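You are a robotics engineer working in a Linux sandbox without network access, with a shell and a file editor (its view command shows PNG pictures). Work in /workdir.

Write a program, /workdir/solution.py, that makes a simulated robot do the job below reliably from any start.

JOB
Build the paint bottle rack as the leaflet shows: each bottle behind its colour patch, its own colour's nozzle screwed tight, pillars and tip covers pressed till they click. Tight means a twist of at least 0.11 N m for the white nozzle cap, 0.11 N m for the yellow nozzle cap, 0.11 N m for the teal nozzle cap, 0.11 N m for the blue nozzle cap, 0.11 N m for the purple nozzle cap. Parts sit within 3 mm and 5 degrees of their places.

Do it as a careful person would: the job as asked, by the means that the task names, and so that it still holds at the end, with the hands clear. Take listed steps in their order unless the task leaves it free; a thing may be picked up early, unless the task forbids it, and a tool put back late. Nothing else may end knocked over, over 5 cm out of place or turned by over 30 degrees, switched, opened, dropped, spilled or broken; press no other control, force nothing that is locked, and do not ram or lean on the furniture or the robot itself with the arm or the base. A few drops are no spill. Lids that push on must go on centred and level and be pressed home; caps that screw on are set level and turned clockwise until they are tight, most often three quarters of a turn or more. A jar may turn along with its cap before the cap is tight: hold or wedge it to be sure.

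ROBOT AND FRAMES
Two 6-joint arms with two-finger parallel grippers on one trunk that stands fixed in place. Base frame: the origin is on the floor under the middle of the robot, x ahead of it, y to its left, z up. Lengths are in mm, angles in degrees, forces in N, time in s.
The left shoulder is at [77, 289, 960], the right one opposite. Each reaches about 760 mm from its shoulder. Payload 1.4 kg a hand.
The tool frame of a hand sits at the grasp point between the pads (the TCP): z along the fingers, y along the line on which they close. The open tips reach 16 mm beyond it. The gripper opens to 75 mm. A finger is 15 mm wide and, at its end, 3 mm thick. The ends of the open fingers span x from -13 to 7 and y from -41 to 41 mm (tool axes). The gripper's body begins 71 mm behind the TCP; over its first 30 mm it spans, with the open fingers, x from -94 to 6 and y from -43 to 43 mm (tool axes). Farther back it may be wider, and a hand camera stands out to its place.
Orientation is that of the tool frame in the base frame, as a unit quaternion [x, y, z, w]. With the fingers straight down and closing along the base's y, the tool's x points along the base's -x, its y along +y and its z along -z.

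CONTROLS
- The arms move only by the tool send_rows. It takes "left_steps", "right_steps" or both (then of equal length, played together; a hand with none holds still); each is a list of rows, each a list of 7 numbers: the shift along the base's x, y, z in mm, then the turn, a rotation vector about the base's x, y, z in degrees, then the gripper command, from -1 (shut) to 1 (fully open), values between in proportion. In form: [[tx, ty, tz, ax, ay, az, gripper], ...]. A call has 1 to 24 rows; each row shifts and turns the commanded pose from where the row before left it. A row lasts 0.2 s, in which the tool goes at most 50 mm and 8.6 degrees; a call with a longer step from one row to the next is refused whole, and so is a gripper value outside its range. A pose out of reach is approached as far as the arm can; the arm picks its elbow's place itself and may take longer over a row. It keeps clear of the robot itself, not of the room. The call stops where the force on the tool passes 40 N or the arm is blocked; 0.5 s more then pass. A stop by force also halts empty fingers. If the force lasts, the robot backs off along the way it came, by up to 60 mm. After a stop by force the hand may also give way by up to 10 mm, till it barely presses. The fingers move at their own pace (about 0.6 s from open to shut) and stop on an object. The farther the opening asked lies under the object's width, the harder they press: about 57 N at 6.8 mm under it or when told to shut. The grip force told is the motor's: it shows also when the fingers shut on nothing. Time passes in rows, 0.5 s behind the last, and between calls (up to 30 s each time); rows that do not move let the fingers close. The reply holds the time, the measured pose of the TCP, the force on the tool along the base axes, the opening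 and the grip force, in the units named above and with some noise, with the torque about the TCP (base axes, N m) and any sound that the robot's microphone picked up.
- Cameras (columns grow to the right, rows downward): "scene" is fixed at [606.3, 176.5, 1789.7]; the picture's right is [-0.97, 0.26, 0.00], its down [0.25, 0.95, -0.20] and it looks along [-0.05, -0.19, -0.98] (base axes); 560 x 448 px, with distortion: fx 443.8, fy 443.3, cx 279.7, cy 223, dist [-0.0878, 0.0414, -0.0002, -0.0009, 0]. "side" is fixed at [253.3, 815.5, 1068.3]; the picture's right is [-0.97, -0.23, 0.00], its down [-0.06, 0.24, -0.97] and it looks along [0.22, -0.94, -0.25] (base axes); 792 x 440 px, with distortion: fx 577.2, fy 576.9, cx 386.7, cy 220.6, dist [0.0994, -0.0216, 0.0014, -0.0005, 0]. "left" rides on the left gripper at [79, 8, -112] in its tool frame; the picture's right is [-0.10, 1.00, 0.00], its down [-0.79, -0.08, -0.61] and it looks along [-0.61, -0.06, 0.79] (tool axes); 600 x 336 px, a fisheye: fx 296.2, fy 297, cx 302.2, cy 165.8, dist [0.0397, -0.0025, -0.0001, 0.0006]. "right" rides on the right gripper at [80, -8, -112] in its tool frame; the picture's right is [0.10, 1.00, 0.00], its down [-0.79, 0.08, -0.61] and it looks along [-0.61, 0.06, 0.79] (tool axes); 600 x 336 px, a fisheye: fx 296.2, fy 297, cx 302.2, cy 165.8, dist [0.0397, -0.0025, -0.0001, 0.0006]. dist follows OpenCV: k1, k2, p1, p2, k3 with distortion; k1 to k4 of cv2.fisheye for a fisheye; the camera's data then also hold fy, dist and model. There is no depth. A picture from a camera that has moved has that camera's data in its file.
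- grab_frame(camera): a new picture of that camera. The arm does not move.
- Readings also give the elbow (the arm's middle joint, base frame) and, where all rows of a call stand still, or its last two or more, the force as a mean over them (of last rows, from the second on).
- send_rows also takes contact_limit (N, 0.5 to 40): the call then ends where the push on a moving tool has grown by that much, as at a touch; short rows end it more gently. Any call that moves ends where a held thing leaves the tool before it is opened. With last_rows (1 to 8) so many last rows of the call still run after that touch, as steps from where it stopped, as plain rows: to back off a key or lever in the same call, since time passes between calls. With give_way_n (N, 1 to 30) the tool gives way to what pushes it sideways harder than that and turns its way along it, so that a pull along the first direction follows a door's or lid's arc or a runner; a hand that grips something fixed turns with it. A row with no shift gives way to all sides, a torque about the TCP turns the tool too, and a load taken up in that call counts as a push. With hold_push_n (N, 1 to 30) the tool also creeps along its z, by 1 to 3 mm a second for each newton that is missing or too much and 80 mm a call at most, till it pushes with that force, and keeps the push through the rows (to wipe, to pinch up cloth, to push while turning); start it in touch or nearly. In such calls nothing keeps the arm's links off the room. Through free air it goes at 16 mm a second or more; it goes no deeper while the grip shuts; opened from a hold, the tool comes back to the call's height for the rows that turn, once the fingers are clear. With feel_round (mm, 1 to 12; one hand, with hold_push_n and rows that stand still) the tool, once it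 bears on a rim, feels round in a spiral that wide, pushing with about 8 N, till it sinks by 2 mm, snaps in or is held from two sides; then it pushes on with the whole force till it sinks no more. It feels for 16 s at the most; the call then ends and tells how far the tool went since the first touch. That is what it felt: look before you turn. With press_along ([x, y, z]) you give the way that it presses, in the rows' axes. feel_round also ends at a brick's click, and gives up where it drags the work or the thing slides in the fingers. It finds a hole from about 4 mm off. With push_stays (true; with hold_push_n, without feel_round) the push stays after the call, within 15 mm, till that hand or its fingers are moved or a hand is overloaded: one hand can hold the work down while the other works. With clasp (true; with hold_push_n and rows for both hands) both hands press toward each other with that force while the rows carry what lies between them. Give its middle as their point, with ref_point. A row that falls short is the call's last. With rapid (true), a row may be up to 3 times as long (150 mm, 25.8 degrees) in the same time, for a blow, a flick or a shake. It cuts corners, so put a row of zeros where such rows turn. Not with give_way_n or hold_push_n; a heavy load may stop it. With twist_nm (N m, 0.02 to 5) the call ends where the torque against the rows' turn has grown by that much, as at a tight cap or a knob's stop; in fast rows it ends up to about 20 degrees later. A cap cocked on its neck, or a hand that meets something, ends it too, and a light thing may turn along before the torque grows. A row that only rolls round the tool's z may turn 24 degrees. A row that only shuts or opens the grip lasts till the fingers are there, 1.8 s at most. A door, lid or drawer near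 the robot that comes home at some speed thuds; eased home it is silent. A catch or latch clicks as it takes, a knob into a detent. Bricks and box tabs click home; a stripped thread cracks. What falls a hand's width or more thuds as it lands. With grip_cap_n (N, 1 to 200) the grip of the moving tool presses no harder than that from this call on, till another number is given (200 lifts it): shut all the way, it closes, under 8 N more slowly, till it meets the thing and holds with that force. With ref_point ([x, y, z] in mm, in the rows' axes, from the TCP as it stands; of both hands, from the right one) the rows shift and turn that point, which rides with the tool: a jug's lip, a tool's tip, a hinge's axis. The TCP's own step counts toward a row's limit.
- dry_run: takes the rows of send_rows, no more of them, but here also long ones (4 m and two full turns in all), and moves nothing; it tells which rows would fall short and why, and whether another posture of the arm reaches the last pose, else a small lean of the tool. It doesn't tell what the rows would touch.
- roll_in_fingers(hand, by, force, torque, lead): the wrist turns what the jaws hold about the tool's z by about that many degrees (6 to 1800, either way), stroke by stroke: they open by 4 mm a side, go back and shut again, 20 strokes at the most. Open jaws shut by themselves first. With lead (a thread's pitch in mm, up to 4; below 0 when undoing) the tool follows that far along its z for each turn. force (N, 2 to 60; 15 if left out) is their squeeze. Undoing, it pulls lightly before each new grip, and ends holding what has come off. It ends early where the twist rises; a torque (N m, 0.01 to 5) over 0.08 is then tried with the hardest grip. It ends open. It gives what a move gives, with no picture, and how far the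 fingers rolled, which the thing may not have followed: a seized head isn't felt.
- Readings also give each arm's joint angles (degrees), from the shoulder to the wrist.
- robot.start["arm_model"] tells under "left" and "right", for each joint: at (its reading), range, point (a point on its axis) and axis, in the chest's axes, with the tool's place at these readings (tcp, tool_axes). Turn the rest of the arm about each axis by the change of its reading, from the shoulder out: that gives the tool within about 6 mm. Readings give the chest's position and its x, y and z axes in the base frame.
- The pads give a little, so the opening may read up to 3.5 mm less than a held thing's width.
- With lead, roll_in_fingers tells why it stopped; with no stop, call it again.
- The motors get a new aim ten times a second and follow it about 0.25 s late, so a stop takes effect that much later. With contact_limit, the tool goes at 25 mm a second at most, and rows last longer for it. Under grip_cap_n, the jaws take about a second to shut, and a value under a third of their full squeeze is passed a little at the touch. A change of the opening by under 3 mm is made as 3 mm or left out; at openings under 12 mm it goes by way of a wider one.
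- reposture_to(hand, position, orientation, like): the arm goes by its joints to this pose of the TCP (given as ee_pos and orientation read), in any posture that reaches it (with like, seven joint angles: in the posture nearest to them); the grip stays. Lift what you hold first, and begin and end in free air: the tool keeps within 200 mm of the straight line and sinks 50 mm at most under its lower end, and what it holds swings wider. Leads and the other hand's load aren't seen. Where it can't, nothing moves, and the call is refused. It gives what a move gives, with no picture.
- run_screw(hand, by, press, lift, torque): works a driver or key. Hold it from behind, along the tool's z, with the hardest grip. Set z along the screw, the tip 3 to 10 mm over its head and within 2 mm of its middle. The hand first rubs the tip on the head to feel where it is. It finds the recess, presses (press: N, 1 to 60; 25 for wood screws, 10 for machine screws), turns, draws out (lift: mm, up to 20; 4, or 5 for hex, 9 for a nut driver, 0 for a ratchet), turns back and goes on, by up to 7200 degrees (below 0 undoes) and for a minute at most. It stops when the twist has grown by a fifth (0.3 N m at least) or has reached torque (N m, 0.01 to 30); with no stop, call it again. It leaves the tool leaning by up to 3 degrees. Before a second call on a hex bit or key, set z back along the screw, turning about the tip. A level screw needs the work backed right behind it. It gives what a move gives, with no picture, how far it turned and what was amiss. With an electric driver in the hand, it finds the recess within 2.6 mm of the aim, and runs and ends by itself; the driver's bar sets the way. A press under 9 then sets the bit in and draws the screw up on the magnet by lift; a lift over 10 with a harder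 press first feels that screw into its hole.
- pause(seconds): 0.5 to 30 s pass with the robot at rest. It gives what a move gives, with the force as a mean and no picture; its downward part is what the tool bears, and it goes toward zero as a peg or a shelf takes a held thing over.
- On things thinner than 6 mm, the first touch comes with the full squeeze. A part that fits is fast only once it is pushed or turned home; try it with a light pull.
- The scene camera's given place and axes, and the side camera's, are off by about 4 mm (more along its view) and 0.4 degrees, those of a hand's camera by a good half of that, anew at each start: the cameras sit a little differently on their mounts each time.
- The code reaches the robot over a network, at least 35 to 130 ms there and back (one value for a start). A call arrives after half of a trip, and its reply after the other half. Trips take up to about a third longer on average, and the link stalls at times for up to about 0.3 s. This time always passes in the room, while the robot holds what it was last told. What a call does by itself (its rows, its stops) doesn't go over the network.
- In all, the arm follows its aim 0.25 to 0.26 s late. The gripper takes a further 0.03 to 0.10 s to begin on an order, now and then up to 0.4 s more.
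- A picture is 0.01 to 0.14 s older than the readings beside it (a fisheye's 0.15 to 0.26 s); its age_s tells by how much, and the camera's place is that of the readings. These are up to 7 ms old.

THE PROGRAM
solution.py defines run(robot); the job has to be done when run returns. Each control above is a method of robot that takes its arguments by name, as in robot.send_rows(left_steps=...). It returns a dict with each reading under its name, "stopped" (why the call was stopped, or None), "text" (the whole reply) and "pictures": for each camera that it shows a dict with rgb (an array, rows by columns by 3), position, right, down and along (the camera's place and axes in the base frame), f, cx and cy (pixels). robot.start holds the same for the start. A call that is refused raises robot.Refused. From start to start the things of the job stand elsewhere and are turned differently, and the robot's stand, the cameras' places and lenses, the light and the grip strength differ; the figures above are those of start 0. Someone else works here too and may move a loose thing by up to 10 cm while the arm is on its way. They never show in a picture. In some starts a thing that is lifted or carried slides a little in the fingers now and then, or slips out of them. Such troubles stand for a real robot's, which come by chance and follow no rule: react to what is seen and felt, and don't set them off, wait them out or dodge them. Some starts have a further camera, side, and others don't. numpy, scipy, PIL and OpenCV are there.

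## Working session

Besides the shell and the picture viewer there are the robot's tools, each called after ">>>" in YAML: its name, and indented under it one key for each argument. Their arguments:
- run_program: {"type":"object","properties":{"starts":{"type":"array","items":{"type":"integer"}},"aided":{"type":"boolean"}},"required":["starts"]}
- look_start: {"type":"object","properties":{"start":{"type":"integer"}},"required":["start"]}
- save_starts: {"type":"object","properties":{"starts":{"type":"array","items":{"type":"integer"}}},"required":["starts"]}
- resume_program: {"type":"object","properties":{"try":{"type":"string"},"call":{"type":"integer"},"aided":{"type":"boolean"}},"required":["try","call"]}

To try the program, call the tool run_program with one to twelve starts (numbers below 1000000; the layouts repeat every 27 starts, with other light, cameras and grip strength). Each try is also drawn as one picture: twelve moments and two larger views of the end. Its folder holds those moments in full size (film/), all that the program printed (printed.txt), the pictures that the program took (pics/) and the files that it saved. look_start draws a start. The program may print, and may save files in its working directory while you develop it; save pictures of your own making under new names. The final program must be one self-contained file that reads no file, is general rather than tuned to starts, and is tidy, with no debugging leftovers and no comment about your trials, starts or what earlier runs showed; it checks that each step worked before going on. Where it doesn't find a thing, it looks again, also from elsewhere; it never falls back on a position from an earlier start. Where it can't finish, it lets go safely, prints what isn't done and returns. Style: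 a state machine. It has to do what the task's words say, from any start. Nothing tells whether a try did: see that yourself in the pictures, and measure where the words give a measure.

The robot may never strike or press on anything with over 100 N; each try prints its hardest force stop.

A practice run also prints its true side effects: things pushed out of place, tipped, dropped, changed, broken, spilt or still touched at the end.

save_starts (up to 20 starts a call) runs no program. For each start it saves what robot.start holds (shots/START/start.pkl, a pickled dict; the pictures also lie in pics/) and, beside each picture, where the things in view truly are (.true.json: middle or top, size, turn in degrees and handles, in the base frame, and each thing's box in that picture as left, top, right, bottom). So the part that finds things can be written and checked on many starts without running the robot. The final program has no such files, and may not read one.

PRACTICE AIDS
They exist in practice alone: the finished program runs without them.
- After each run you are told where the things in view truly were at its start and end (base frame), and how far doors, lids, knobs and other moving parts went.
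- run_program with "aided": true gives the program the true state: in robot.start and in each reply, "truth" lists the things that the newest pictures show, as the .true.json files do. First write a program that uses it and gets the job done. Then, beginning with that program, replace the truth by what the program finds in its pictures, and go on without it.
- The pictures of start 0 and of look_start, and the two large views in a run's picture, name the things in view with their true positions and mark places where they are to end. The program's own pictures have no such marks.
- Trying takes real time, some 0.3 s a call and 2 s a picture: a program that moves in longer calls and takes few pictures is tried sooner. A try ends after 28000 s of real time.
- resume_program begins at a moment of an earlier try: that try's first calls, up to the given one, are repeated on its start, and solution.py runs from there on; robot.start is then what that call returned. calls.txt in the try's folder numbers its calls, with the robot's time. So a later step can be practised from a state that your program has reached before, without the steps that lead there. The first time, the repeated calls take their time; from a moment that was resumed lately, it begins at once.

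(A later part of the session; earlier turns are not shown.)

```bash
cd /workdir; ls; ls dev dev/src; wc -l dev/src/*; cat dev/trace.py; cat dev/record.py
```

```text
dev
pics
runs
shots
solution.py
start0
dev:
__pycache__
a1.py
a2.py
a3.py
a4.py
a5.py
a6.py
a7.py
a8.py
b1.py
b2.py
b3.py
b4.py
b5.py
b6.py
b7.py
b8.py
ba.pkl
ba.py
bench.pkl
c1.py
c2.py
c3.py
c4.py
calib.pkl
cam.py
col.py
d1.py
d2.py
d3.pkl
d3.py
d4.py
d5.py
d6.py
d7.py
d8.py
e1.py
e2.py
e3.py
e4.py
exp.py
exp2.py
explore.py
explore2.py
f1.py
f2.py
f3.py
f4.py
f5.py
f6.py
g1.py
g2.py
g3.py
g4.py
groups.pkl
h1.py
h2.py
h3.py
h4.py
h5.py
kin.py
lay
lib.py
m.py
montage.py
obs.pkl
old
record.py
src
trace.py
v
views.pkl
vis.py
vm.py

dev/src:
a_geometry.py
aa_belief.py
b_kinematics.py
c_arm.py
d_shapes.py
e_parts.py
f_sight.py
g_kinds.py
gg_table.py
h_plans.py
j_hands.py
k_fitting.py
m_job.py
   117 dev/src/a_geometry.py
    68 dev/src/aa_belief.py
   158 dev/src/b_kinematics.py
   196 dev/src/c_arm.py
    87 dev/src/d_shapes.py
   202 dev/src/e_parts.py
   237 dev/src/f_sight.py
    76 dev/src/g_kinds.py
   212 dev/src/gg_table.py
   267 dev/src/h_plans.py
   232 dev/src/j_hands.py
   163 dev/src/k_fitting.py
   136 dev/src/m_job.py
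  2151 total
# development wrapper: loads the sources, logs what the program does
import os,sys,glob,time,pickle,json,traceback
for f in sorted(glob.glob(os.environ.get('SRC','/workdir/dev/src')+'/[a-y]*_*.py'),key=lambda f:os.path.basename(f).split('_')[0]): exec(compile(open(f).read(),f,'exec'))
cv2.setNumThreads(1)
np.set_printoptions(precision=1,suppress=True,linewidth=220)
G={'t':0,'truth':None,'n':0}
def P(*a): print('%5.0f'%G['t'],*a)
def traced(cls,name,fmt):
    fn=getattr(cls,name) if isinstance(cls,type) else cls[name]
    def w(*a,**k):
        t=time.process_time();r=fn(*a,**k);G['dt']=time.process_time()-t;m=fmt(a,r)
        if m: P('  ',name,m)
        return r
    w.__name__=name
    if isinstance(cls,type): setattr(cls,name,w)
    else: cls[name]=w
def desc(R):
    az=heading(R[:,1])-90;z=R[:,2];return '%d/%d'%(wrap(az),np.degrees(np.arctan2(z@toward(az),-z[2])))
def _take(a,r):
    G['t']=r['time_s'];G['n']+=1
    return [l for l in r['text'].splitlines() if not l.startswith(('left','right','chest','time_s','stops so','truth'))] or None
traced(Arm,'take',_take)
traced(Arm,'line_up',lambda a,r:'%s %s'%(r,a[0].miss(a[1],a[2])[0]))
traced(Arm,'lower',lambda a,r:'%s'%(a[0].miss(a[1],a[2])[0]))
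traced(Arm,'set_opening',lambda a,r:'%.0f -> %s %sN'%(a[1],a[0].opening,a[0].reply[a[0].hand+'_finger_force']))
traced(Fitter,'push',lambda a,r:'%s %s F%s'%(a[4],a[2].pose.to(a[3]),np.array(a[1].reply.get(a[1].hand+'_mean force',0))))
traced(Table,'search',lambda a,r:'%s %s %s %s %.1fs'%(a[1],r,' '.join('%.2f'%e[0] for e in a[0].found[:2]),(a[1].centre.round(),a[1].pose.R[2,2].round()) if r else '',G['dt']))
traced(globals(),'plan_leg',lambda a,r:'%s %s %.1fs'%(a[1],r and '%s %s %s hold%d last=%s cost %.0f to %s'%(r.arm.hand,desc(r.take.R),desc(r.give.R),r.hold,r.is_last,r.cost,r.goal.p.round()),G['dt']))
traced(globals(),'stroke_plan',lambda a,r:'%s %s %s..%s'%(r[0].hand,r[1],r[2][0],r[2][-1]))
traced(globals(),'route',lambda a,r:'%.1fs'%G['dt'] if G['dt']>3 else None)
def short(t): return t.colour[0]+t.kind.name[:3] if t.colour in COLOURS else t.kind.name[:3]
_measure=Table.measure;_Match=Match
class Match(_Match):
    def __init__(s,*a,**k): _Match.__init__(s,*a,**k);G.setdefault('M',[]).append(s)
def measure(self,thing,view,solids):
    G['M']=[];before=thing.pose;r=_measure(self,thing,view,solids);view.__dict__.setdefault('log',[]).append((thing,r,G['M'],before));G['M']=[];return r
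Table.measure=measure
def draw(v,name):
    im=cv2.resize((255*(v.rgb[...,::-1]/255.)**.8).astype(np.uint8),None,fx=2,fy=2,interpolation=cv2.INTER_CUBIC)
    for t,r,ms,_ in getattr(v,'log',[]):
        for u in (ms[-1].edges[0].at+.5)*2-.5: cv2.circle(im,tuple((u*8).astype(int)),7,{True:(0,200,0),False:(0,0,255),None:(255,0,255)}[r],-1,cv2.LINE_AA,3)
    cv2.imwrite(name,im,[cv2.IMWRITE_JPEG_QUALITY,88])
def _observe(a,r):
    T,v=a;J=G['job'];draw(v,'v%03d.jpg'%v.number);out=[];key=(J.step.thing,J.step.parent,T.base)
    for t,ok,ms,before in getattr(v,'log',[]):
        m=ms[-1]
        if m.expected>=12 and (t in key or ok is False or (ok and len(ms)>1)): out.append('%s:%s%s%d/%d'%(short(t),{True:'',False:'NO ',None:'? '}[ok],'L'*(len(ms)>1),m.count,m.expected)+(' s%.0f'%m.surprise if m.surprise>6 else '')+(' %s'%(m.pose.p-before.p) if t in key and ok else ''))
    return '#%d seen %d %s %.1fs'%(v.number,len(r),' '.join(out),G['dt'])
traced(Table,'observe',_observe)
traced(Fitter,'check_seat',lambda a,r:'%s'%(a[2].local.to(a[2].thing.local)[:5]))
def state(name):
    fn=getattr(Job,name)
    def w(self):
        G['job']=self
        if name!='choose': P(name.upper(),self.step.thing,'cpu %.0f'%time.process_time())
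        try: return fn(self)
        except Trouble:
            P('TROUBLE at',' < '.join('%s:%d'%(f.name,f.lineno) for f in traceback.extract_tb(sys.exc_info()[2])[:0:-1] if f.name!='w'));raise
    w.__name__=name;setattr(Job,name,w)
for n in 'survey choose find take set_down fit screw recover finish'.split(): state(n)
def start(robot,until=None):
    sys.stdout=open('log.txt','w',1)
    try:
        J=Job(robot)
        if until: J.stages=J.stages[:until]
        J.run()
    except Exception: traceback.print_exc(file=sys.stdout)
    P('END cpu %.0f'%time.process_time())
# records every call and reply (pictures without pixels: these lie in pics/), and a snapshot of the sources
import pickle,shutil,glob,os
def _bare(r):
    r=dict(r)
    if 'pictures' in r: r['pictures']={k:{a:b for a,b in v.items() if a!='rgb'} for k,v in r['pictures'].items()}
    return r
class Recorder:
    def __init__(s,robot):
        s.robot,s.Refused,s.start,s.n=robot,robot.Refused,robot.start,0
        s.f=open('record.pkl','wb');s.put('start',{},_bare(s.start))
        open('src.py','w').write('\n\n'.join(open(f).read() for f in sorted(glob.glob(os.environ.get('SRC','/workdir/dev/src')+'/[a-y]*_*.py'),key=lambda f:os.path.basename(f).split('_')[0])))
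    def put(s,*a): pickle.dump(a,s.f);s.f.flush()
    def __getattr__(s,name):
        def call(**k):
            try: r=getattr(s.robot,name)(**k)
            except s.Refused as e: s.put(name,k,str(e));raise
            s.put(name,k,_bare(r));return r
        return call
```

```bash
cd /workdir/dev/src; cat a_geometry.py aa_belief.py b_kinematics.py
```

```text
import contextlib
import copy
import itertools
import re

import cv2
import numpy as np
from scipy.spatial.transform import Rotation

UP = np.array([0.0, 0.0, 1.0])


def unit(v):
    v = np.asarray(v, float)
    return v / (np.linalg.norm(v, axis=-1, keepdims=True) + 1e-12)


def turn(w):
    """Rotation matrix of a rotation vector in degrees."""
    return Rotation.from_rotvec(np.asarray(w, float), degrees=True).as_matrix()


def turn_of(R):
    return Rotation.from_matrix(R).as_rotvec(degrees=True)


def about(axis, angle):
    """Rotation matrices about coordinate axis 0, 1 or 2, for any array of angles."""
    a = np.radians(angle)
    c, s = np.cos(a), np.sin(a)
    i, j = (axis + 1) % 3, (axis + 2) % 3
    R = np.zeros(np.shape(a) + (3, 3))
    R[..., axis, axis] = 1
    R[..., i, i] = R[..., j, j] = c
    R[..., j, i], R[..., i, j] = s, -s
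    return R


def heading(v):
    return np.degrees(np.arctan2(v[..., 1], v[..., 0]))


def toward(azimuth):
    return about(2, azimuth)[:, 0]


def wrap(angle, period=360.0):
    return (angle + period / 2) % period - period / 2


def angle_between(a, b):
    return float(np.degrees(np.arccos(np.clip(unit(a) @ unit(b), -1, 1))))


def swing(a, b):
    """The smallest rotation that takes direction a to direction b."""
    return turn(unit(np.cross(a, b)) * angle_between(a, b))


class Pose:
    """A rigid placement, or an array of them: position p and rotation R."""

    def __init__(self, p=(0, 0, 0), R=None):
        self.p = np.array(p, float)
        self.R = np.eye(3) if R is None else np.array(R, float)

    def __matmul__(self, other):
        return Pose(self.p + (self.R @ other.p[..., None])[..., 0], self.R @ other.R)

    def __call__(self, points):
        p = self.p if self.p.ndim == 1 else self.p[..., None, :]
        return np.asarray(points, float) @ np.swapaxes(self.R, -1, -2) + p

    def __getitem__(self, index):
        return Pose(self.p[index], self.R[index])

    def inv(self):
        back = np.swapaxes(self.R, -1, -2)
        return Pose(-(back @ self.p[..., None])[..., 0], back)

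    def shifted(self, d):
        return Pose(self.p + d, self.R)

    def turned(self, R, centre):
        return Pose(centre + R @ (self.p - centre), R @ self.R)

    def nudged(self, x):
        return Pose(self.p + x[:3], turn(x[3:6]) @ self.R)

    def to(self, other):
        """The nudge that leads to the other pose."""
        return np.r_[other.p - self.p, turn_of(other.R @ self.R.T)]


def spin(angle):
    """Poses turned about the upright axis."""
    return Pose(np.zeros(np.shape(angle) + (3,)), about(2, angle))


def stepped(x):
    """The poses reached by small steps: three shifts in mm, then three turns in degrees."""
    return Pose((turn(x[..., 3:] / 2) @ x[..., :3, None])[..., 0], turn(x[..., 3:]))


def carry(pose):
    """The matrix that tells a small step of a frame in the axes in which its pose is given."""
    return np.block([[pose.R, np.radians(np.cross(pose.p, pose.R.T).T)], [np.zeros((3, 3)), pose.R]])


def scatter(pose, spreads, axes):
    """The covariance of a frame's steps, from spreads along and about other axes."""
    root = carry(pose.inv() @ axes) * spreads
    return root @ root.T


def lattice(*axes):
    return [g.ravel() for g in np.meshgrid(*axes, indexing="ij")]
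class Belief:
    """A Kalman filter over the poses of all frames and the errors of the arms."""

    def __init__(self):
        self.frames, self.covariance = [], np.zeros((0, 0))

    def enrol(self, frame, size):
        self.frames.append(frame)
        self.covariance = np.pad(self.covariance, (0, size))
        return slice(len(self.covariance) - size, len(self.covariance))

    def sensitivity(self, frame, observer=None):
        """How each unknown moves a frame as seen from another one."""
        H, back = np.zeros((6, len(self.covariance))), frame.pose.inv()
        for sign, link in ((1, frame), (-1, observer)):
            while link is not None:
                H[:, link.slot] += sign * carry(back @ link.pose) @ link.motion()
                link = link.parent
        return H

    def between(self, frame, observer=None):
        H = self.sensitivity(frame, observer)
        return H @ self.covariance @ H.T

    def update(self, frame, observer, information, pull, trust=True):
        """Take in a measurement of a frame from an observer; without trust only the estimates move."""
        H = self.sensitivity(frame, observer)
        shared = self.covariance @ H.T
        gain = shared @ np.linalg.inv(np.eye(6) + information @ H @ shared)
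        if trust:
            gained = gain @ information @ shared.T
            self.covariance -= (gained + gained.T) / 2
        change = gain @ pull
        for other in self.frames:
            other.adjust(change[other.slot])


class Frame:
    """A frame that rides on its parent, or stands in the room, at a pose that is known only roughly."""

    def __init__(self, belief, local, parent=None, spreads=0.0, size=6):
        self.belief, self.local, self.parent = belief, local, parent
        self.slot = belief.enrol(self, size)
        self.restart(np.eye(size) * np.square(spreads))

    @property
    def pose(self):
        return self.local if self.parent is None else self.parent.pose @ self.local

    def motion(self):
        return np.eye(6)

    def adjust(self, change):
        if change.any():
            self.local = self.local @ stepped(change)

    def restart(self, covariance):
        everything = self.belief.covariance
        everything[self.slot] = everything[:, self.slot] = 0
        everything[self.slot, self.slot] = covariance

    def take_after(self, source, parent=None):
        """Take over the present pose of a frame, with all that is known of it, and ride on the parent from now on."""
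        H, everything = self.belief.sensitivity(source, parent), self.belief.covariance
        self.local, self.parent = source.pose if parent is None else parent.pose.inv() @ source.pose, parent
        shared = H @ everything
        everything[self.slot], everything[:, self.slot] = shared, shared.T
        everything[self.slot, self.slot] = shared @ H.T
SIDE = {"left": 1.0, "right": -1.0}
JOINT_RANGE = np.array([[-148, 173], [-88, 118], [21, 175], [-88, 88], [2, 178], [-118, 118]], float)
LINKS = np.array([[20, 0, 0], [0, 0, 264], [245, 0, 60], [74, 0, 0], [0, 0, 0], [166.3, 0, -44]], float)
LINK_MASS = np.array([0, 1.4, 1.0, 0.45, 0.4, 0.7])
LINK_CENTRE = np.array([[0, 0, 0], [0, 0, 132], [122, 0, 30], [37, 0, 0], [30, 0, 0], [90, 0, 0]], float)
FLANGE = np.array([[0, 0, 1], [0, 1, 0], [-1, 0, 0]], float)
STIFFNESS = np.array([1.4, 1.4, 1.4, 0.175, 0.175, 0.175])  # N m a degree
FRICTION = np.array([0.23, 1.2, 0.65, 0.6, 0.55, 0.55])  # degrees by which a command has to lead a joint to move it
GEAR_PLAY = 0.16


def hand_rotation(azimuth, lean, roll=0.0):
    """Fingers leaning from straight down toward the azimuth, the camera on the lower side."""
    return about(2, azimuth) @ about(1, 90 - lean) @ about(0, roll) @ FLANGE


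def shoulder(hand):
    return np.array([60.0, 300.0 * SIDE[hand], 960.0])


def chain(hand, q):
    """Origins, frames and axes of the six joints and the tool's place, for any array of joint vectors."""
    s = SIDE[hand]
    q = np.asarray(q, float)
    p = np.broadcast_to(shoulder(hand), q.shape[:-1] + (3,))
    R = np.eye(3)
    origins, frames, axes = [], [], []
    for j, (axis, sign, zero) in enumerate(((2, -s, 0), (1, 1, 0), (1, 1, 90), (1, 1, 0), (2, s, 90), (0, -s, 0))):
        R = R @ about(axis, sign * (q[..., j] - zero))
        origins.append(p)
        frames.append(R)
        axes.append(sign * R[..., axis])
        p = p + R @ LINKS[j]
    return np.stack(origins, -2), np.stack(frames, -3), np.stack(axes, -2), p, R @ FLANGE


def forward(hand, q):
    return Pose(*chain(hand, q)[3:])


def jacobian(hand, q, point=None):
    """Shift (mm) and turn (degrees) at the point for one degree of each joint."""
    origins, _, axes, tcp, _ = chain(hand, q)
    arms = (tcp if point is None else point) - origins
    return np.vstack([np.cross(axes, arms).T * np.pi / 180, axes.T])


def gravity_torque(hand, q):
    origins, frames, axes, _, _ = chain(hand, q)
    centres = origins + np.einsum("...jab,jb->...ja", frames, LINK_CENTRE)
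    mass = LINK_MASS[::-1].cumsum()[::-1]
    moment = np.flip(np.flip(centres * LINK_MASS[:, None], -2).cumsum(-2), -2) - origins * mass[:, None]
    return (axes * np.cross(moment, -0.00981 * UP)).sum(-1)


def inverse(hand, pose):
    """Joint angles for any array of tool poses; the elbow reads below its range where the arm is too short."""
    s = SIDE[hand]
    wrist = pose.p - 44 * pose.R[..., 0] - 166.3 * pose.R[..., 2] - shoulder(hand)
    azimuth = heading(wrist)
    local = about(2, -azimuth) @ pose.R
    yaw = np.degrees(np.arcsin(np.clip(local[..., 1, 2], -1, 1)))
    pitch = wrap(np.degrees(np.arctan2(-local[..., 2, 2], local[..., 0, 2])) - 90) + 90
    roll = np.degrees(np.arctan2(-local[..., 1, 0], local[..., 1, 1]))
    out = np.hypot(wrist[..., 0], wrist[..., 1]) - 20 - 74 * np.cos(np.radians(pitch))
    up = wrist[..., 2] + 74 * np.sin(np.radians(pitch))
    upper, fore = 264.0, np.hypot(245, 60)
    bend = np.arccos(np.clip((out * out + up * up - upper * upper - fore * fore) / (2 * upper * fore), -1, 1))
    q1 = np.degrees(np.arctan2(out, up) - np.arctan2(fore * np.sin(bend), upper + fore * np.cos(bend)))
    q2 = np.degrees(bend + np.arctan2(60, 245))
    return np.stack([-s * azimuth, q1, q2, pitch - q1 - q2 + 90, 90 + s * yaw, s * roll], -1)


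def joint_margin(q):
    return np.minimum(q - JOINT_RANGE[:, 0], JOINT_RANGE[:, 1] - q).min(-1)


def freedom(q):
    """How far the arm is from its limits: degrees for the joints, millimetres of spare reach for the elbow."""
    spare = 515.5 - 516.2 * np.cos(np.radians(q[..., 2] - 13.8) / 2)
    return np.minimum(np.minimum(joint_margin(q), spare), 76 - abs(q[..., 4] - 90))


def read_joints(reply, hand):
    """Joint angles refined with the finer readings of the tool's pose."""
    q = np.array(reply[hand + "_joint angles"], float)[[0, 1, 3, 4, 5, 6]]
    tool = forward(hand, q)
    R = Rotation.from_quat(reply[hand + "_orientation"]).as_matrix()
    weight = np.array([20.0] * 3 + [20.0] * 3)
    miss = np.r_[reply[hand + "_ee_pos"] - tool.p, turn_of(R @ tool.R.T)] * weight
    A = np.vstack([jacobian(hand, q) * weight[:, None], 30 * np.eye(6)])
    return q + np.linalg.lstsq(A, np.r_[miss, np.zeros(6)], rcond=None)[0]


class ArmModel(Frame):
    """The tool's true frame for given joint readings, and the camera that rides on it.

    Each joint has an error of its zero, a give under load, play in its gears, and a rest that drifts with the posture.
    """

    EXPECTED = np.array([[0] * 6, [0.06, 0.05, 0.045, 0.38, 0.5, 0.4], [0.14, 0.01, 0.01, 0.01, 0.02, 0.02], [0] * 6])
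    SPREADS = np.array([[1, 3, 3, 3, 3, 3], [0.03, 0.02, 0.025, 0.1, 0.15, 0.15], [0.03, 0.02, 0.02, 0.02, 0.02, 0.02],
                        [0.08, 0.08, 0.08, 0.12, 0.12, 0.12]])
    FOOT_SPREADS = [12, 12, 12, 2, 2, 2]
    MOUNT_SPREADS = [1.2, 1.2, 2.5, 0.2, 0.2, 0.2]

    def __init__(self, belief, hand):
        s = SIDE[hand]
        self.hand, self.errors = hand, self.EXPECTED.copy()
        self.q, self.play, self.strain = np.zeros((3, 6))
        foot = Frame(belief, Pose(shoulder(hand)), None, self.FOOT_SPREADS)
        super().__init__(belief, Pose(), foot, self.SPREADS.ravel(), self.SPREADS.size)
        view = np.array([[-0.0975 * s, -0.7873, -0.6089], [0.9953, -0.077 * s, -0.0597 * s], [0, -0.6118, 0.791]])
        self.mount = Pose([79.5, 7.7 * s, -112.4], Rotation.from_matrix(view).as_matrix())
        self.camera = Frame(belief, self.mount, self, self.MOUNT_SPREADS)

    def causes(self, q, strain):
        return np.stack(np.broadcast_arrays(1.0, gravity_torque(self.hand, q) - strain, self.play, 1.0), -2)

    def bend(self, q, strain=0.0):
        """True joint angles less their readings, when the motors push with this much torque beyond the arm's weight."""
        return (self.causes(q, strain) * self.errors).sum(-2)

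    def from_foot(self, q, strain=0.0):
        return forward(self.hand, q + self.bend(q, strain)).shifted(-shoulder(self.hand))

    def tools(self, q):
        return self.parent.pose @ self.from_foot(q)

    def joints(self, pose):
        """Joint readings at which the tool truly has this pose."""
        bent = inverse(self.hand, (self.parent.pose.inv() @ pose).shifted(shoulder(self.hand)))
        return bent - self.bend(bent - self.errors[0])

    def lost_motion(self, way):
        """How far each motor has to turn the given way before its link follows."""
        return self.errors[2] * (way + abs(way) * self.play)

    def stand(self, q, strain, last_way=0.0):
        """Take new readings; the farther the joints went, the less is known of the drift."""
        went = abs(q - self.q)
        kept = np.exp(-np.linalg.norm(went) / 40 - np.minimum(went, 0.2))
        drift, covariance = np.arange(self.slot.stop - 6, self.slot.stop), self.belief.covariance
        covariance[drift] *= kept[:, None]
        covariance[:, drift] *= kept
        covariance[drift, drift] += (1 - kept ** 2) * self.SPREADS[-1] ** 2
        self.errors[-1] *= kept
        self.play = np.where(last_way, -last_way, np.clip(self.play - (q - self.q) / GEAR_PLAY, -1, 1))
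        self.q, self.strain = q, strain
        self.local = self.from_foot(q, strain)

    def motion(self):
        J = np.kron(np.eye(2), self.local.R.T) @ jacobian(self.hand, self.q + self.bend(self.q))
        return np.hstack([J * cause for cause in self.causes(self.q, self.strain)])

    def adjust(self, change):
        self.errors = self.errors + change.reshape(-1, 6)
        self.local = self.from_foot(self.q, self.strain)
```

```bash
cd /workdir/dev/src; cat c_arm.py d_shapes.py
```

```text
class Trouble(Exception):
    """A step did not work out; the state machine decides what to do next."""


class Arm:
    """Moves one arm along true poses, allowing for the friction in its soft joints."""

    def __init__(self, robot, belief, hand):
        self.robot, self.hand = robot, hand
        self.model = ArmModel(belief, hand)
        self.command, self.bias = read_joints(robot.start, hand), np.zeros(6)
        self.weight = 0.0
        self.asked_opening = self.held_width = 75.0
        self.has_clicked = False
        self.read(robot.start)

    @property
    def q(self):
        return self.model.q

    @property
    def pose(self):
        return self.model.pose

    @property
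    def opening(self):
        return self.reply[self.hand + "_grip_width"]

    @property
    def grip(self):
        return float(np.clip(self.asked_opening / 37.5 - 1, -1, 1))

    @property
    def is_holding(self):
        return self.grip == -1 and self.opening > 0.5 * self.held_width

    @property
    def azimuth(self):
        return wrap(heading(self.pose.R[:, 1]) - 90)

    def read(self, reply):
        self.reply, q = reply, read_joints(reply, self.hand)
        self.model.stand(q, STIFFNESS * (self.command - q))
        self.has_clicked |= bool(re.search(r"heard:.*(snap|click)", reply["text"]))
        return reply

    def rows(self, rows, **options):
        """Send rows; tells whether a twist that was asked for ended them. Any other stop is a trouble."""
        for i in range(0, len(rows), 24):
            stopped = self.read(self.robot.send_rows(**{self.hand + "_steps": rows[i:i + 24]}, **options))["stopped"]
            if stopped:
                self.resync()
                if "twist_nm" not in options or "torque" not in stopped:
                    raise Trouble(stopped)
                return True
        return False

    def still(self, count):
        return [[0.0] * 6 + [self.grip]] * count

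    def drive(self, commands, rest=1, **options):
        """Send joint commands, one to a row."""
        rows = []
        for q in np.clip(commands, JOINT_RANGE[:, 0] + 0.5, JOINT_RANGE[:, 1] - 0.5):
            for parts in itertools.count(1):
                poses = forward(self.hand, np.linspace(self.command, q, parts + 1))
                steps = np.array([poses[i].to(poses[i + 1]) for i in range(parts)])
                if (np.linalg.norm(steps.reshape(-1, 2, 3), axis=2) < [48, 8.4]).all():
                    break
            rows += [step + [self.grip] for step in steps.tolist()]
            self.command = q
        return self.rows(rows + self.still(rest), **options)

    def resync(self):
        """Put the command where the arm stands."""
        tool = forward(self.hand, self.q)
        self.command = self.q
        with contextlib.suppress(self.robot.Refused):
            self.read(self.robot.reposture_to(hand=self.hand, position=tool.p.tolist(), like=self.reply[self.hand + "_joint angles"],
                                              orientation=Rotation.from_matrix(tool.R).as_quat().tolist()))

    def settle(self):
        for _ in range(6):
            before = self.q
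            self.read(self.robot.pause(seconds=0.5))
            if abs(self.q - before).max() < 0.15:
                break

    def spring(self, q, force, point=(0, 0, 0)):
        """How far the command has to lie beyond the joints for a force at a point of the tool."""
        J = jacobian(self.hand, q, forward(self.hand, q)(point))
        return np.degrees(J[:3].T @ force) / 1000 / STIFFNESS

    def aim(self, q, way):
        """The command that brings each joint to q from the given way; way 0 leaves it at rest."""
        return q + self.bias + way * FRICTION + self.model.lost_motion(way) + self.spring(q, self.weight * UP)

    def relax(self):
        self.drive([self.aim(self.q, 0)], rest=0)

    def follow(self, path, rest=1, is_free=True, **options):
        """Go along joint readings, one to a row. In free air, learn from how far the joints trail their command."""
        commands, anchor, way = [], self.q, np.zeros(6)
        went_far = np.ptp(np.vstack([self.q, path]), axis=0) > 0.8
        for q in path:
            moving = abs(q - anchor) > 0.12
            way, anchor = np.where(moving, np.sign(q - anchor), way), np.where(moving, q, anchor)
            commands.append(self.aim(q, way))
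        if self.drive(commands, rest, **options):
            return True
        self.model.stand(self.q, self.model.strain, way * went_far)
        if is_free and rest:
            excess = self.command - self.aim(self.q, way)
            self.bias = np.clip(self.bias + 0.2 * went_far * np.clip(excess, -0.6, 0.6), -0.6, 0.6)
            if (abs(self.command - self.q) > FRICTION + 1.8).any():
                self.resync()
        return False

    def move(self, goal, step=25.0, **options):
        """Go along a straight line of the tool."""
        start = self.pose
        way = start.to(goal)
        count = 1 + int(max(np.linalg.norm(way[:3]) / step, np.linalg.norm(way[3:]) / 6))
        shares = np.outer(np.arange(1, count + 1) / count, way)
        path = self.model.joints(Pose(start.p + shares[:, :3], turn(shares[:, 3:]) @ start.R))
        if joint_margin(path[-1]) < 0.5:
            raise Trouble("out of reach")
        self.follow(path, **options)

    def rise(self, height):
        """Go straight up, or as far up as the joints allow."""
        path = self.model.joints(Pose(self.pose.p + np.outer(np.arange(height, 0, -10)[::-1], UP), self.pose.R))
        self.follow(np.clip(path, JOINT_RANGE[:, 0] + 1, JOINT_RANGE[:, 1] - 1), rest=2)

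    def miss(self, held, goal):
        """How far a frame that rides with the tool is from the goal, and how each joint changes that."""
        nominal = forward(self.hand, self.q)
        J = jacobian(self.hand, self.q, nominal(held.p))
        return (self.pose @ held).to(goal), np.kron(np.eye(2), self.pose.R @ nominal.R.T) @ J

    def correction(self, held, goal, weights, gap, tolerance):
        """The turns of as few joints as may be, after which the shoulder alone can lower a held frame through the gap onto the goal."""
        miss, J = self.miss(held, goal)
        weights = np.r_[1, 1, 1, weights]
        A, b = J * weights[:, None], miss * weights
        for joints, allowed in (([1], tolerance), ([1, 3, 4, 5], 0.7 * tolerance), (range(6), np.inf)):
            need = np.zeros(6)
            need[joints] = np.linalg.solve(A[:, joints].T @ A[:, joints] + 0.02 * np.eye(len(joints)), A[:, joints].T @ b)
            if np.linalg.norm(A @ need - b) < allowed:
                break
        need[1] += gap / J[2, 1]
        effect = np.linalg.norm(A - np.outer(A[:, 1], A[:, 1] @ A) / (A[:, 1] @ A[:, 1]), axis=0)
        effect[1] = 0.5 * tolerance * abs(J[2, 1]) / max(0.5 * gap, 2)
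        return need * (abs(need) * effect > 0.5 * tolerance)

    def line_up(self, *target):
        """Inch the joints till no correction is needed."""
        extra, last = np.zeros(6), np.zeros(6)
        for _ in range(10):
            need = self.correction(*target)
            way = np.sign(need)
            if not way.any():
                break
            extra, before = np.where(way == last, extra, 0), self.q
            self.drive([self.aim(self.q + need + way * extra, way)])
            extra, last = np.where(way * (self.q - before) < 0.08, extra + 0.15, 0), way

    def dip(self, held, goal, beyond):
        """Move a held frame with the shoulder alone, to the goal's height and some way beyond."""
        miss, J = self.miss(held, goal)
        angle, shoulder_only = (miss[2] - beyond) / J[2, 1], np.eye(6)[1]
        angles = np.linspace(0, angle, 2 + int(abs(miss[2] - beyond) / 3))[1:]
        self.drive([self.aim(self.q + a * shoulder_only, np.sign(angle) * shoulder_only) for a in angles])

    def lower(self, held, goal):
        """Bring a held frame to the goal's height with the shoulder alone."""
        for attempt in range(5):
            if -1.2 < self.miss(held, goal)[0][2] < 2.2:
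                break
            self.dip(held, goal, 0.6 * attempt - 0.6)

    def press(self, goal, point, force):
        """Aim at the goal and push down on a point of the tool with this force, without leaning the hand."""
        q = self.model.joints(goal)
        push = 1.07 * self.spring(q, -force * UP, point)
        self.drive(np.linspace(self.command, self.aim(q, np.tanh(push) / 2) + push, 4)[1:], rest=2)

    def set_opening(self, width, force=200):
        self.asked_opening = width
        self.rows(self.still(1), grip_cap_n=force)

    def solids(self):
        origins = chain(self.hand, self.q)[0]
        links = [Solid(Pose((a + b) / 2, swing(UP, b - a)), [50, 50, np.linalg.norm(b - a) / 2 + 40], True)
                 for a, b in (origins[1:3], origins[2:4])]
        return links + [box(-94, 100, -50, 50, -240, 16).at(self.pose)]
TABLE = 720.0
FINGER = np.array([  # z, x of the sloping edge, thickness
    [16, -4, 3], [12, -8, 3.5], [8, -12, 4.5], [4, -15.5, 5.5], [0, -19, 6.5], [-6, -25, 8], [-13, -33, 10],
    [-21, -43, 12.5], [-30, -55, 16], [-41, -70, 20], [-54, -92, 26], [-62, -92, 26]], float)
FINGER_EDGE = 6.5


class Solid:
    """A box or an upright cylinder, by its centre and half sizes."""

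    def __init__(self, pose, half, is_round=False):
        self.pose, self.half, self.is_round = pose, np.array(half, float), is_round
        self.size = np.sqrt(self.half @ self.half)

    def at(self, pose):
        return Solid(pose @ self.pose, self.half, self.is_round)

    def distance(self, points):
        local = abs((points - self.pose.p) @ self.pose.R)
        if self.is_round:
            local[..., 0], local[..., 1] = np.hypot(local[..., 0], local[..., 1]), -1e3
        d = local - self.half
        return np.sqrt((np.maximum(d, 0) ** 2).sum(-1)) + np.minimum(d.max(-1), 0)

    def corners(self):
        ring = about(2, np.arange(0, 360, 30))[:, :, 0] if self.is_round else np.array([[1, 1, 0], [1, -1, 0], [-1, 1, 0], [-1, -1, 0]])
        return self.pose(np.vstack([ring - UP, ring + UP]) * self.half)

    def hides(self, points, eye, margin):
        """Which points lie behind the solid, grown by the margin, as seen from the eye."""
        start = (points - self.pose.p) @ self.pose.R
        way = (eye - points) @ self.pose.R + 1e-9
        half = self.half + margin
        low, high = np.sort([(-half - start) / way, (half - start) / way], axis=0)
        enter, leave = low.max(-1), high.min(-1)
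        if self.is_round:
            a, b = (way[:, :2] ** 2).sum(1), (way[:, :2] * start[:, :2]).sum(1)
            root = np.sqrt(np.maximum(b * b - a * ((start[:, :2] ** 2).sum(1) - half[0] ** 2), 0))
            enter, leave = np.maximum(enter, (-b - root) / a), np.minimum(leave, (-b + root) / a)
        return (leave > np.maximum(enter, 0)) & (enter < 1)


def box(x0, x1, y0, y1, z0, z1):
    return Solid(Pose([(x0 + x1) / 2, (y0 + y1) / 2, (z0 + z1) / 2]), [(x1 - x0) / 2, (y1 - y0) / 2, (z1 - z0) / 2])


def cylinder(radius, z0, z1, x=0.0, y=0.0):
    return Solid(Pose([x, y, (z0 + z1) / 2]), [radius, radius, (z1 - z0) / 2], True)


def finger_points(opening):
    """Points on both fingers, in tool axes."""
    points = []
    for z, back, thick in FINGER:
        for x in np.linspace(back, FINGER_EDGE, 3 if z > 6 else 4 if z > -25 else 6):
            points += [[x, s * (opening / 2 + t), z] for s in (-1, 1) for t in (0, thick)]
    return np.array(points)


def body_balls(hand):
    """Balls (x, y, z, radius) that fill the gripper's body, its motors and its camera, in tool axes."""
    y = 8.3 * SIDE[hand]
    balls = [[x, v, -74.5, 13] for x in np.linspace(-84, -4, 6) for v in np.linspace(-33, 33, 5)]
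    balls += [[-44, 0, z, 31] for z in (-100, -125, -150, -172)] + [[-83, 0, -97, 18]]
    balls += [[x, y / 2, -124, 8] for x in range(-10, 80, 11)] + [[86.2, y, -121.1, 12]]
    balls += [[86.2 + dx, y + dy, -121.1 + dz, 2] for dy in (-11, 11) for dx, dz in ((15, 2), (-15, -2), (2, -15), (-2, 15))]
    return np.array(balls, float)


def link_balls(hand, q):
    """Balls round the wrist motors and the forearm, in the base frame."""
    origins, frames, _, _, _ = chain(hand, q)
    elbow, pitch, yaw = origins[..., 2, :], origins[..., 3, :], origins[..., 4, :]
    centres = [yaw + 70 * frames[..., 3, :, 2], pitch + 30 * frames[..., 3, :, 2]]
    centres += [pitch + t * (elbow - pitch) for t in (0, 0.2, 0.4, 0.6, 0.8, 1)]
    return np.stack(centres, -2), np.array([40, 45] + [48] * 6, float)


def gaps(points, solids, limit=30.0, radii=0.0):
    """Smallest gap to the solids for each set of balls (points: sets by balls by 3)."""
    gap, radii = np.full(len(points), limit), np.broadcast_to(radii, points.shape[1])
    for solid in solids:
        reach = abs(solid.pose.R) @ solid.half + limit
        near = (abs(points - solid.pose.p) < reach + radii[:, None]).all(-1)
        sets, balls = np.nonzero(near)
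        np.minimum.at(gap, sets, solid.distance(points[sets, balls]) - radii[balls])
    return gap
```

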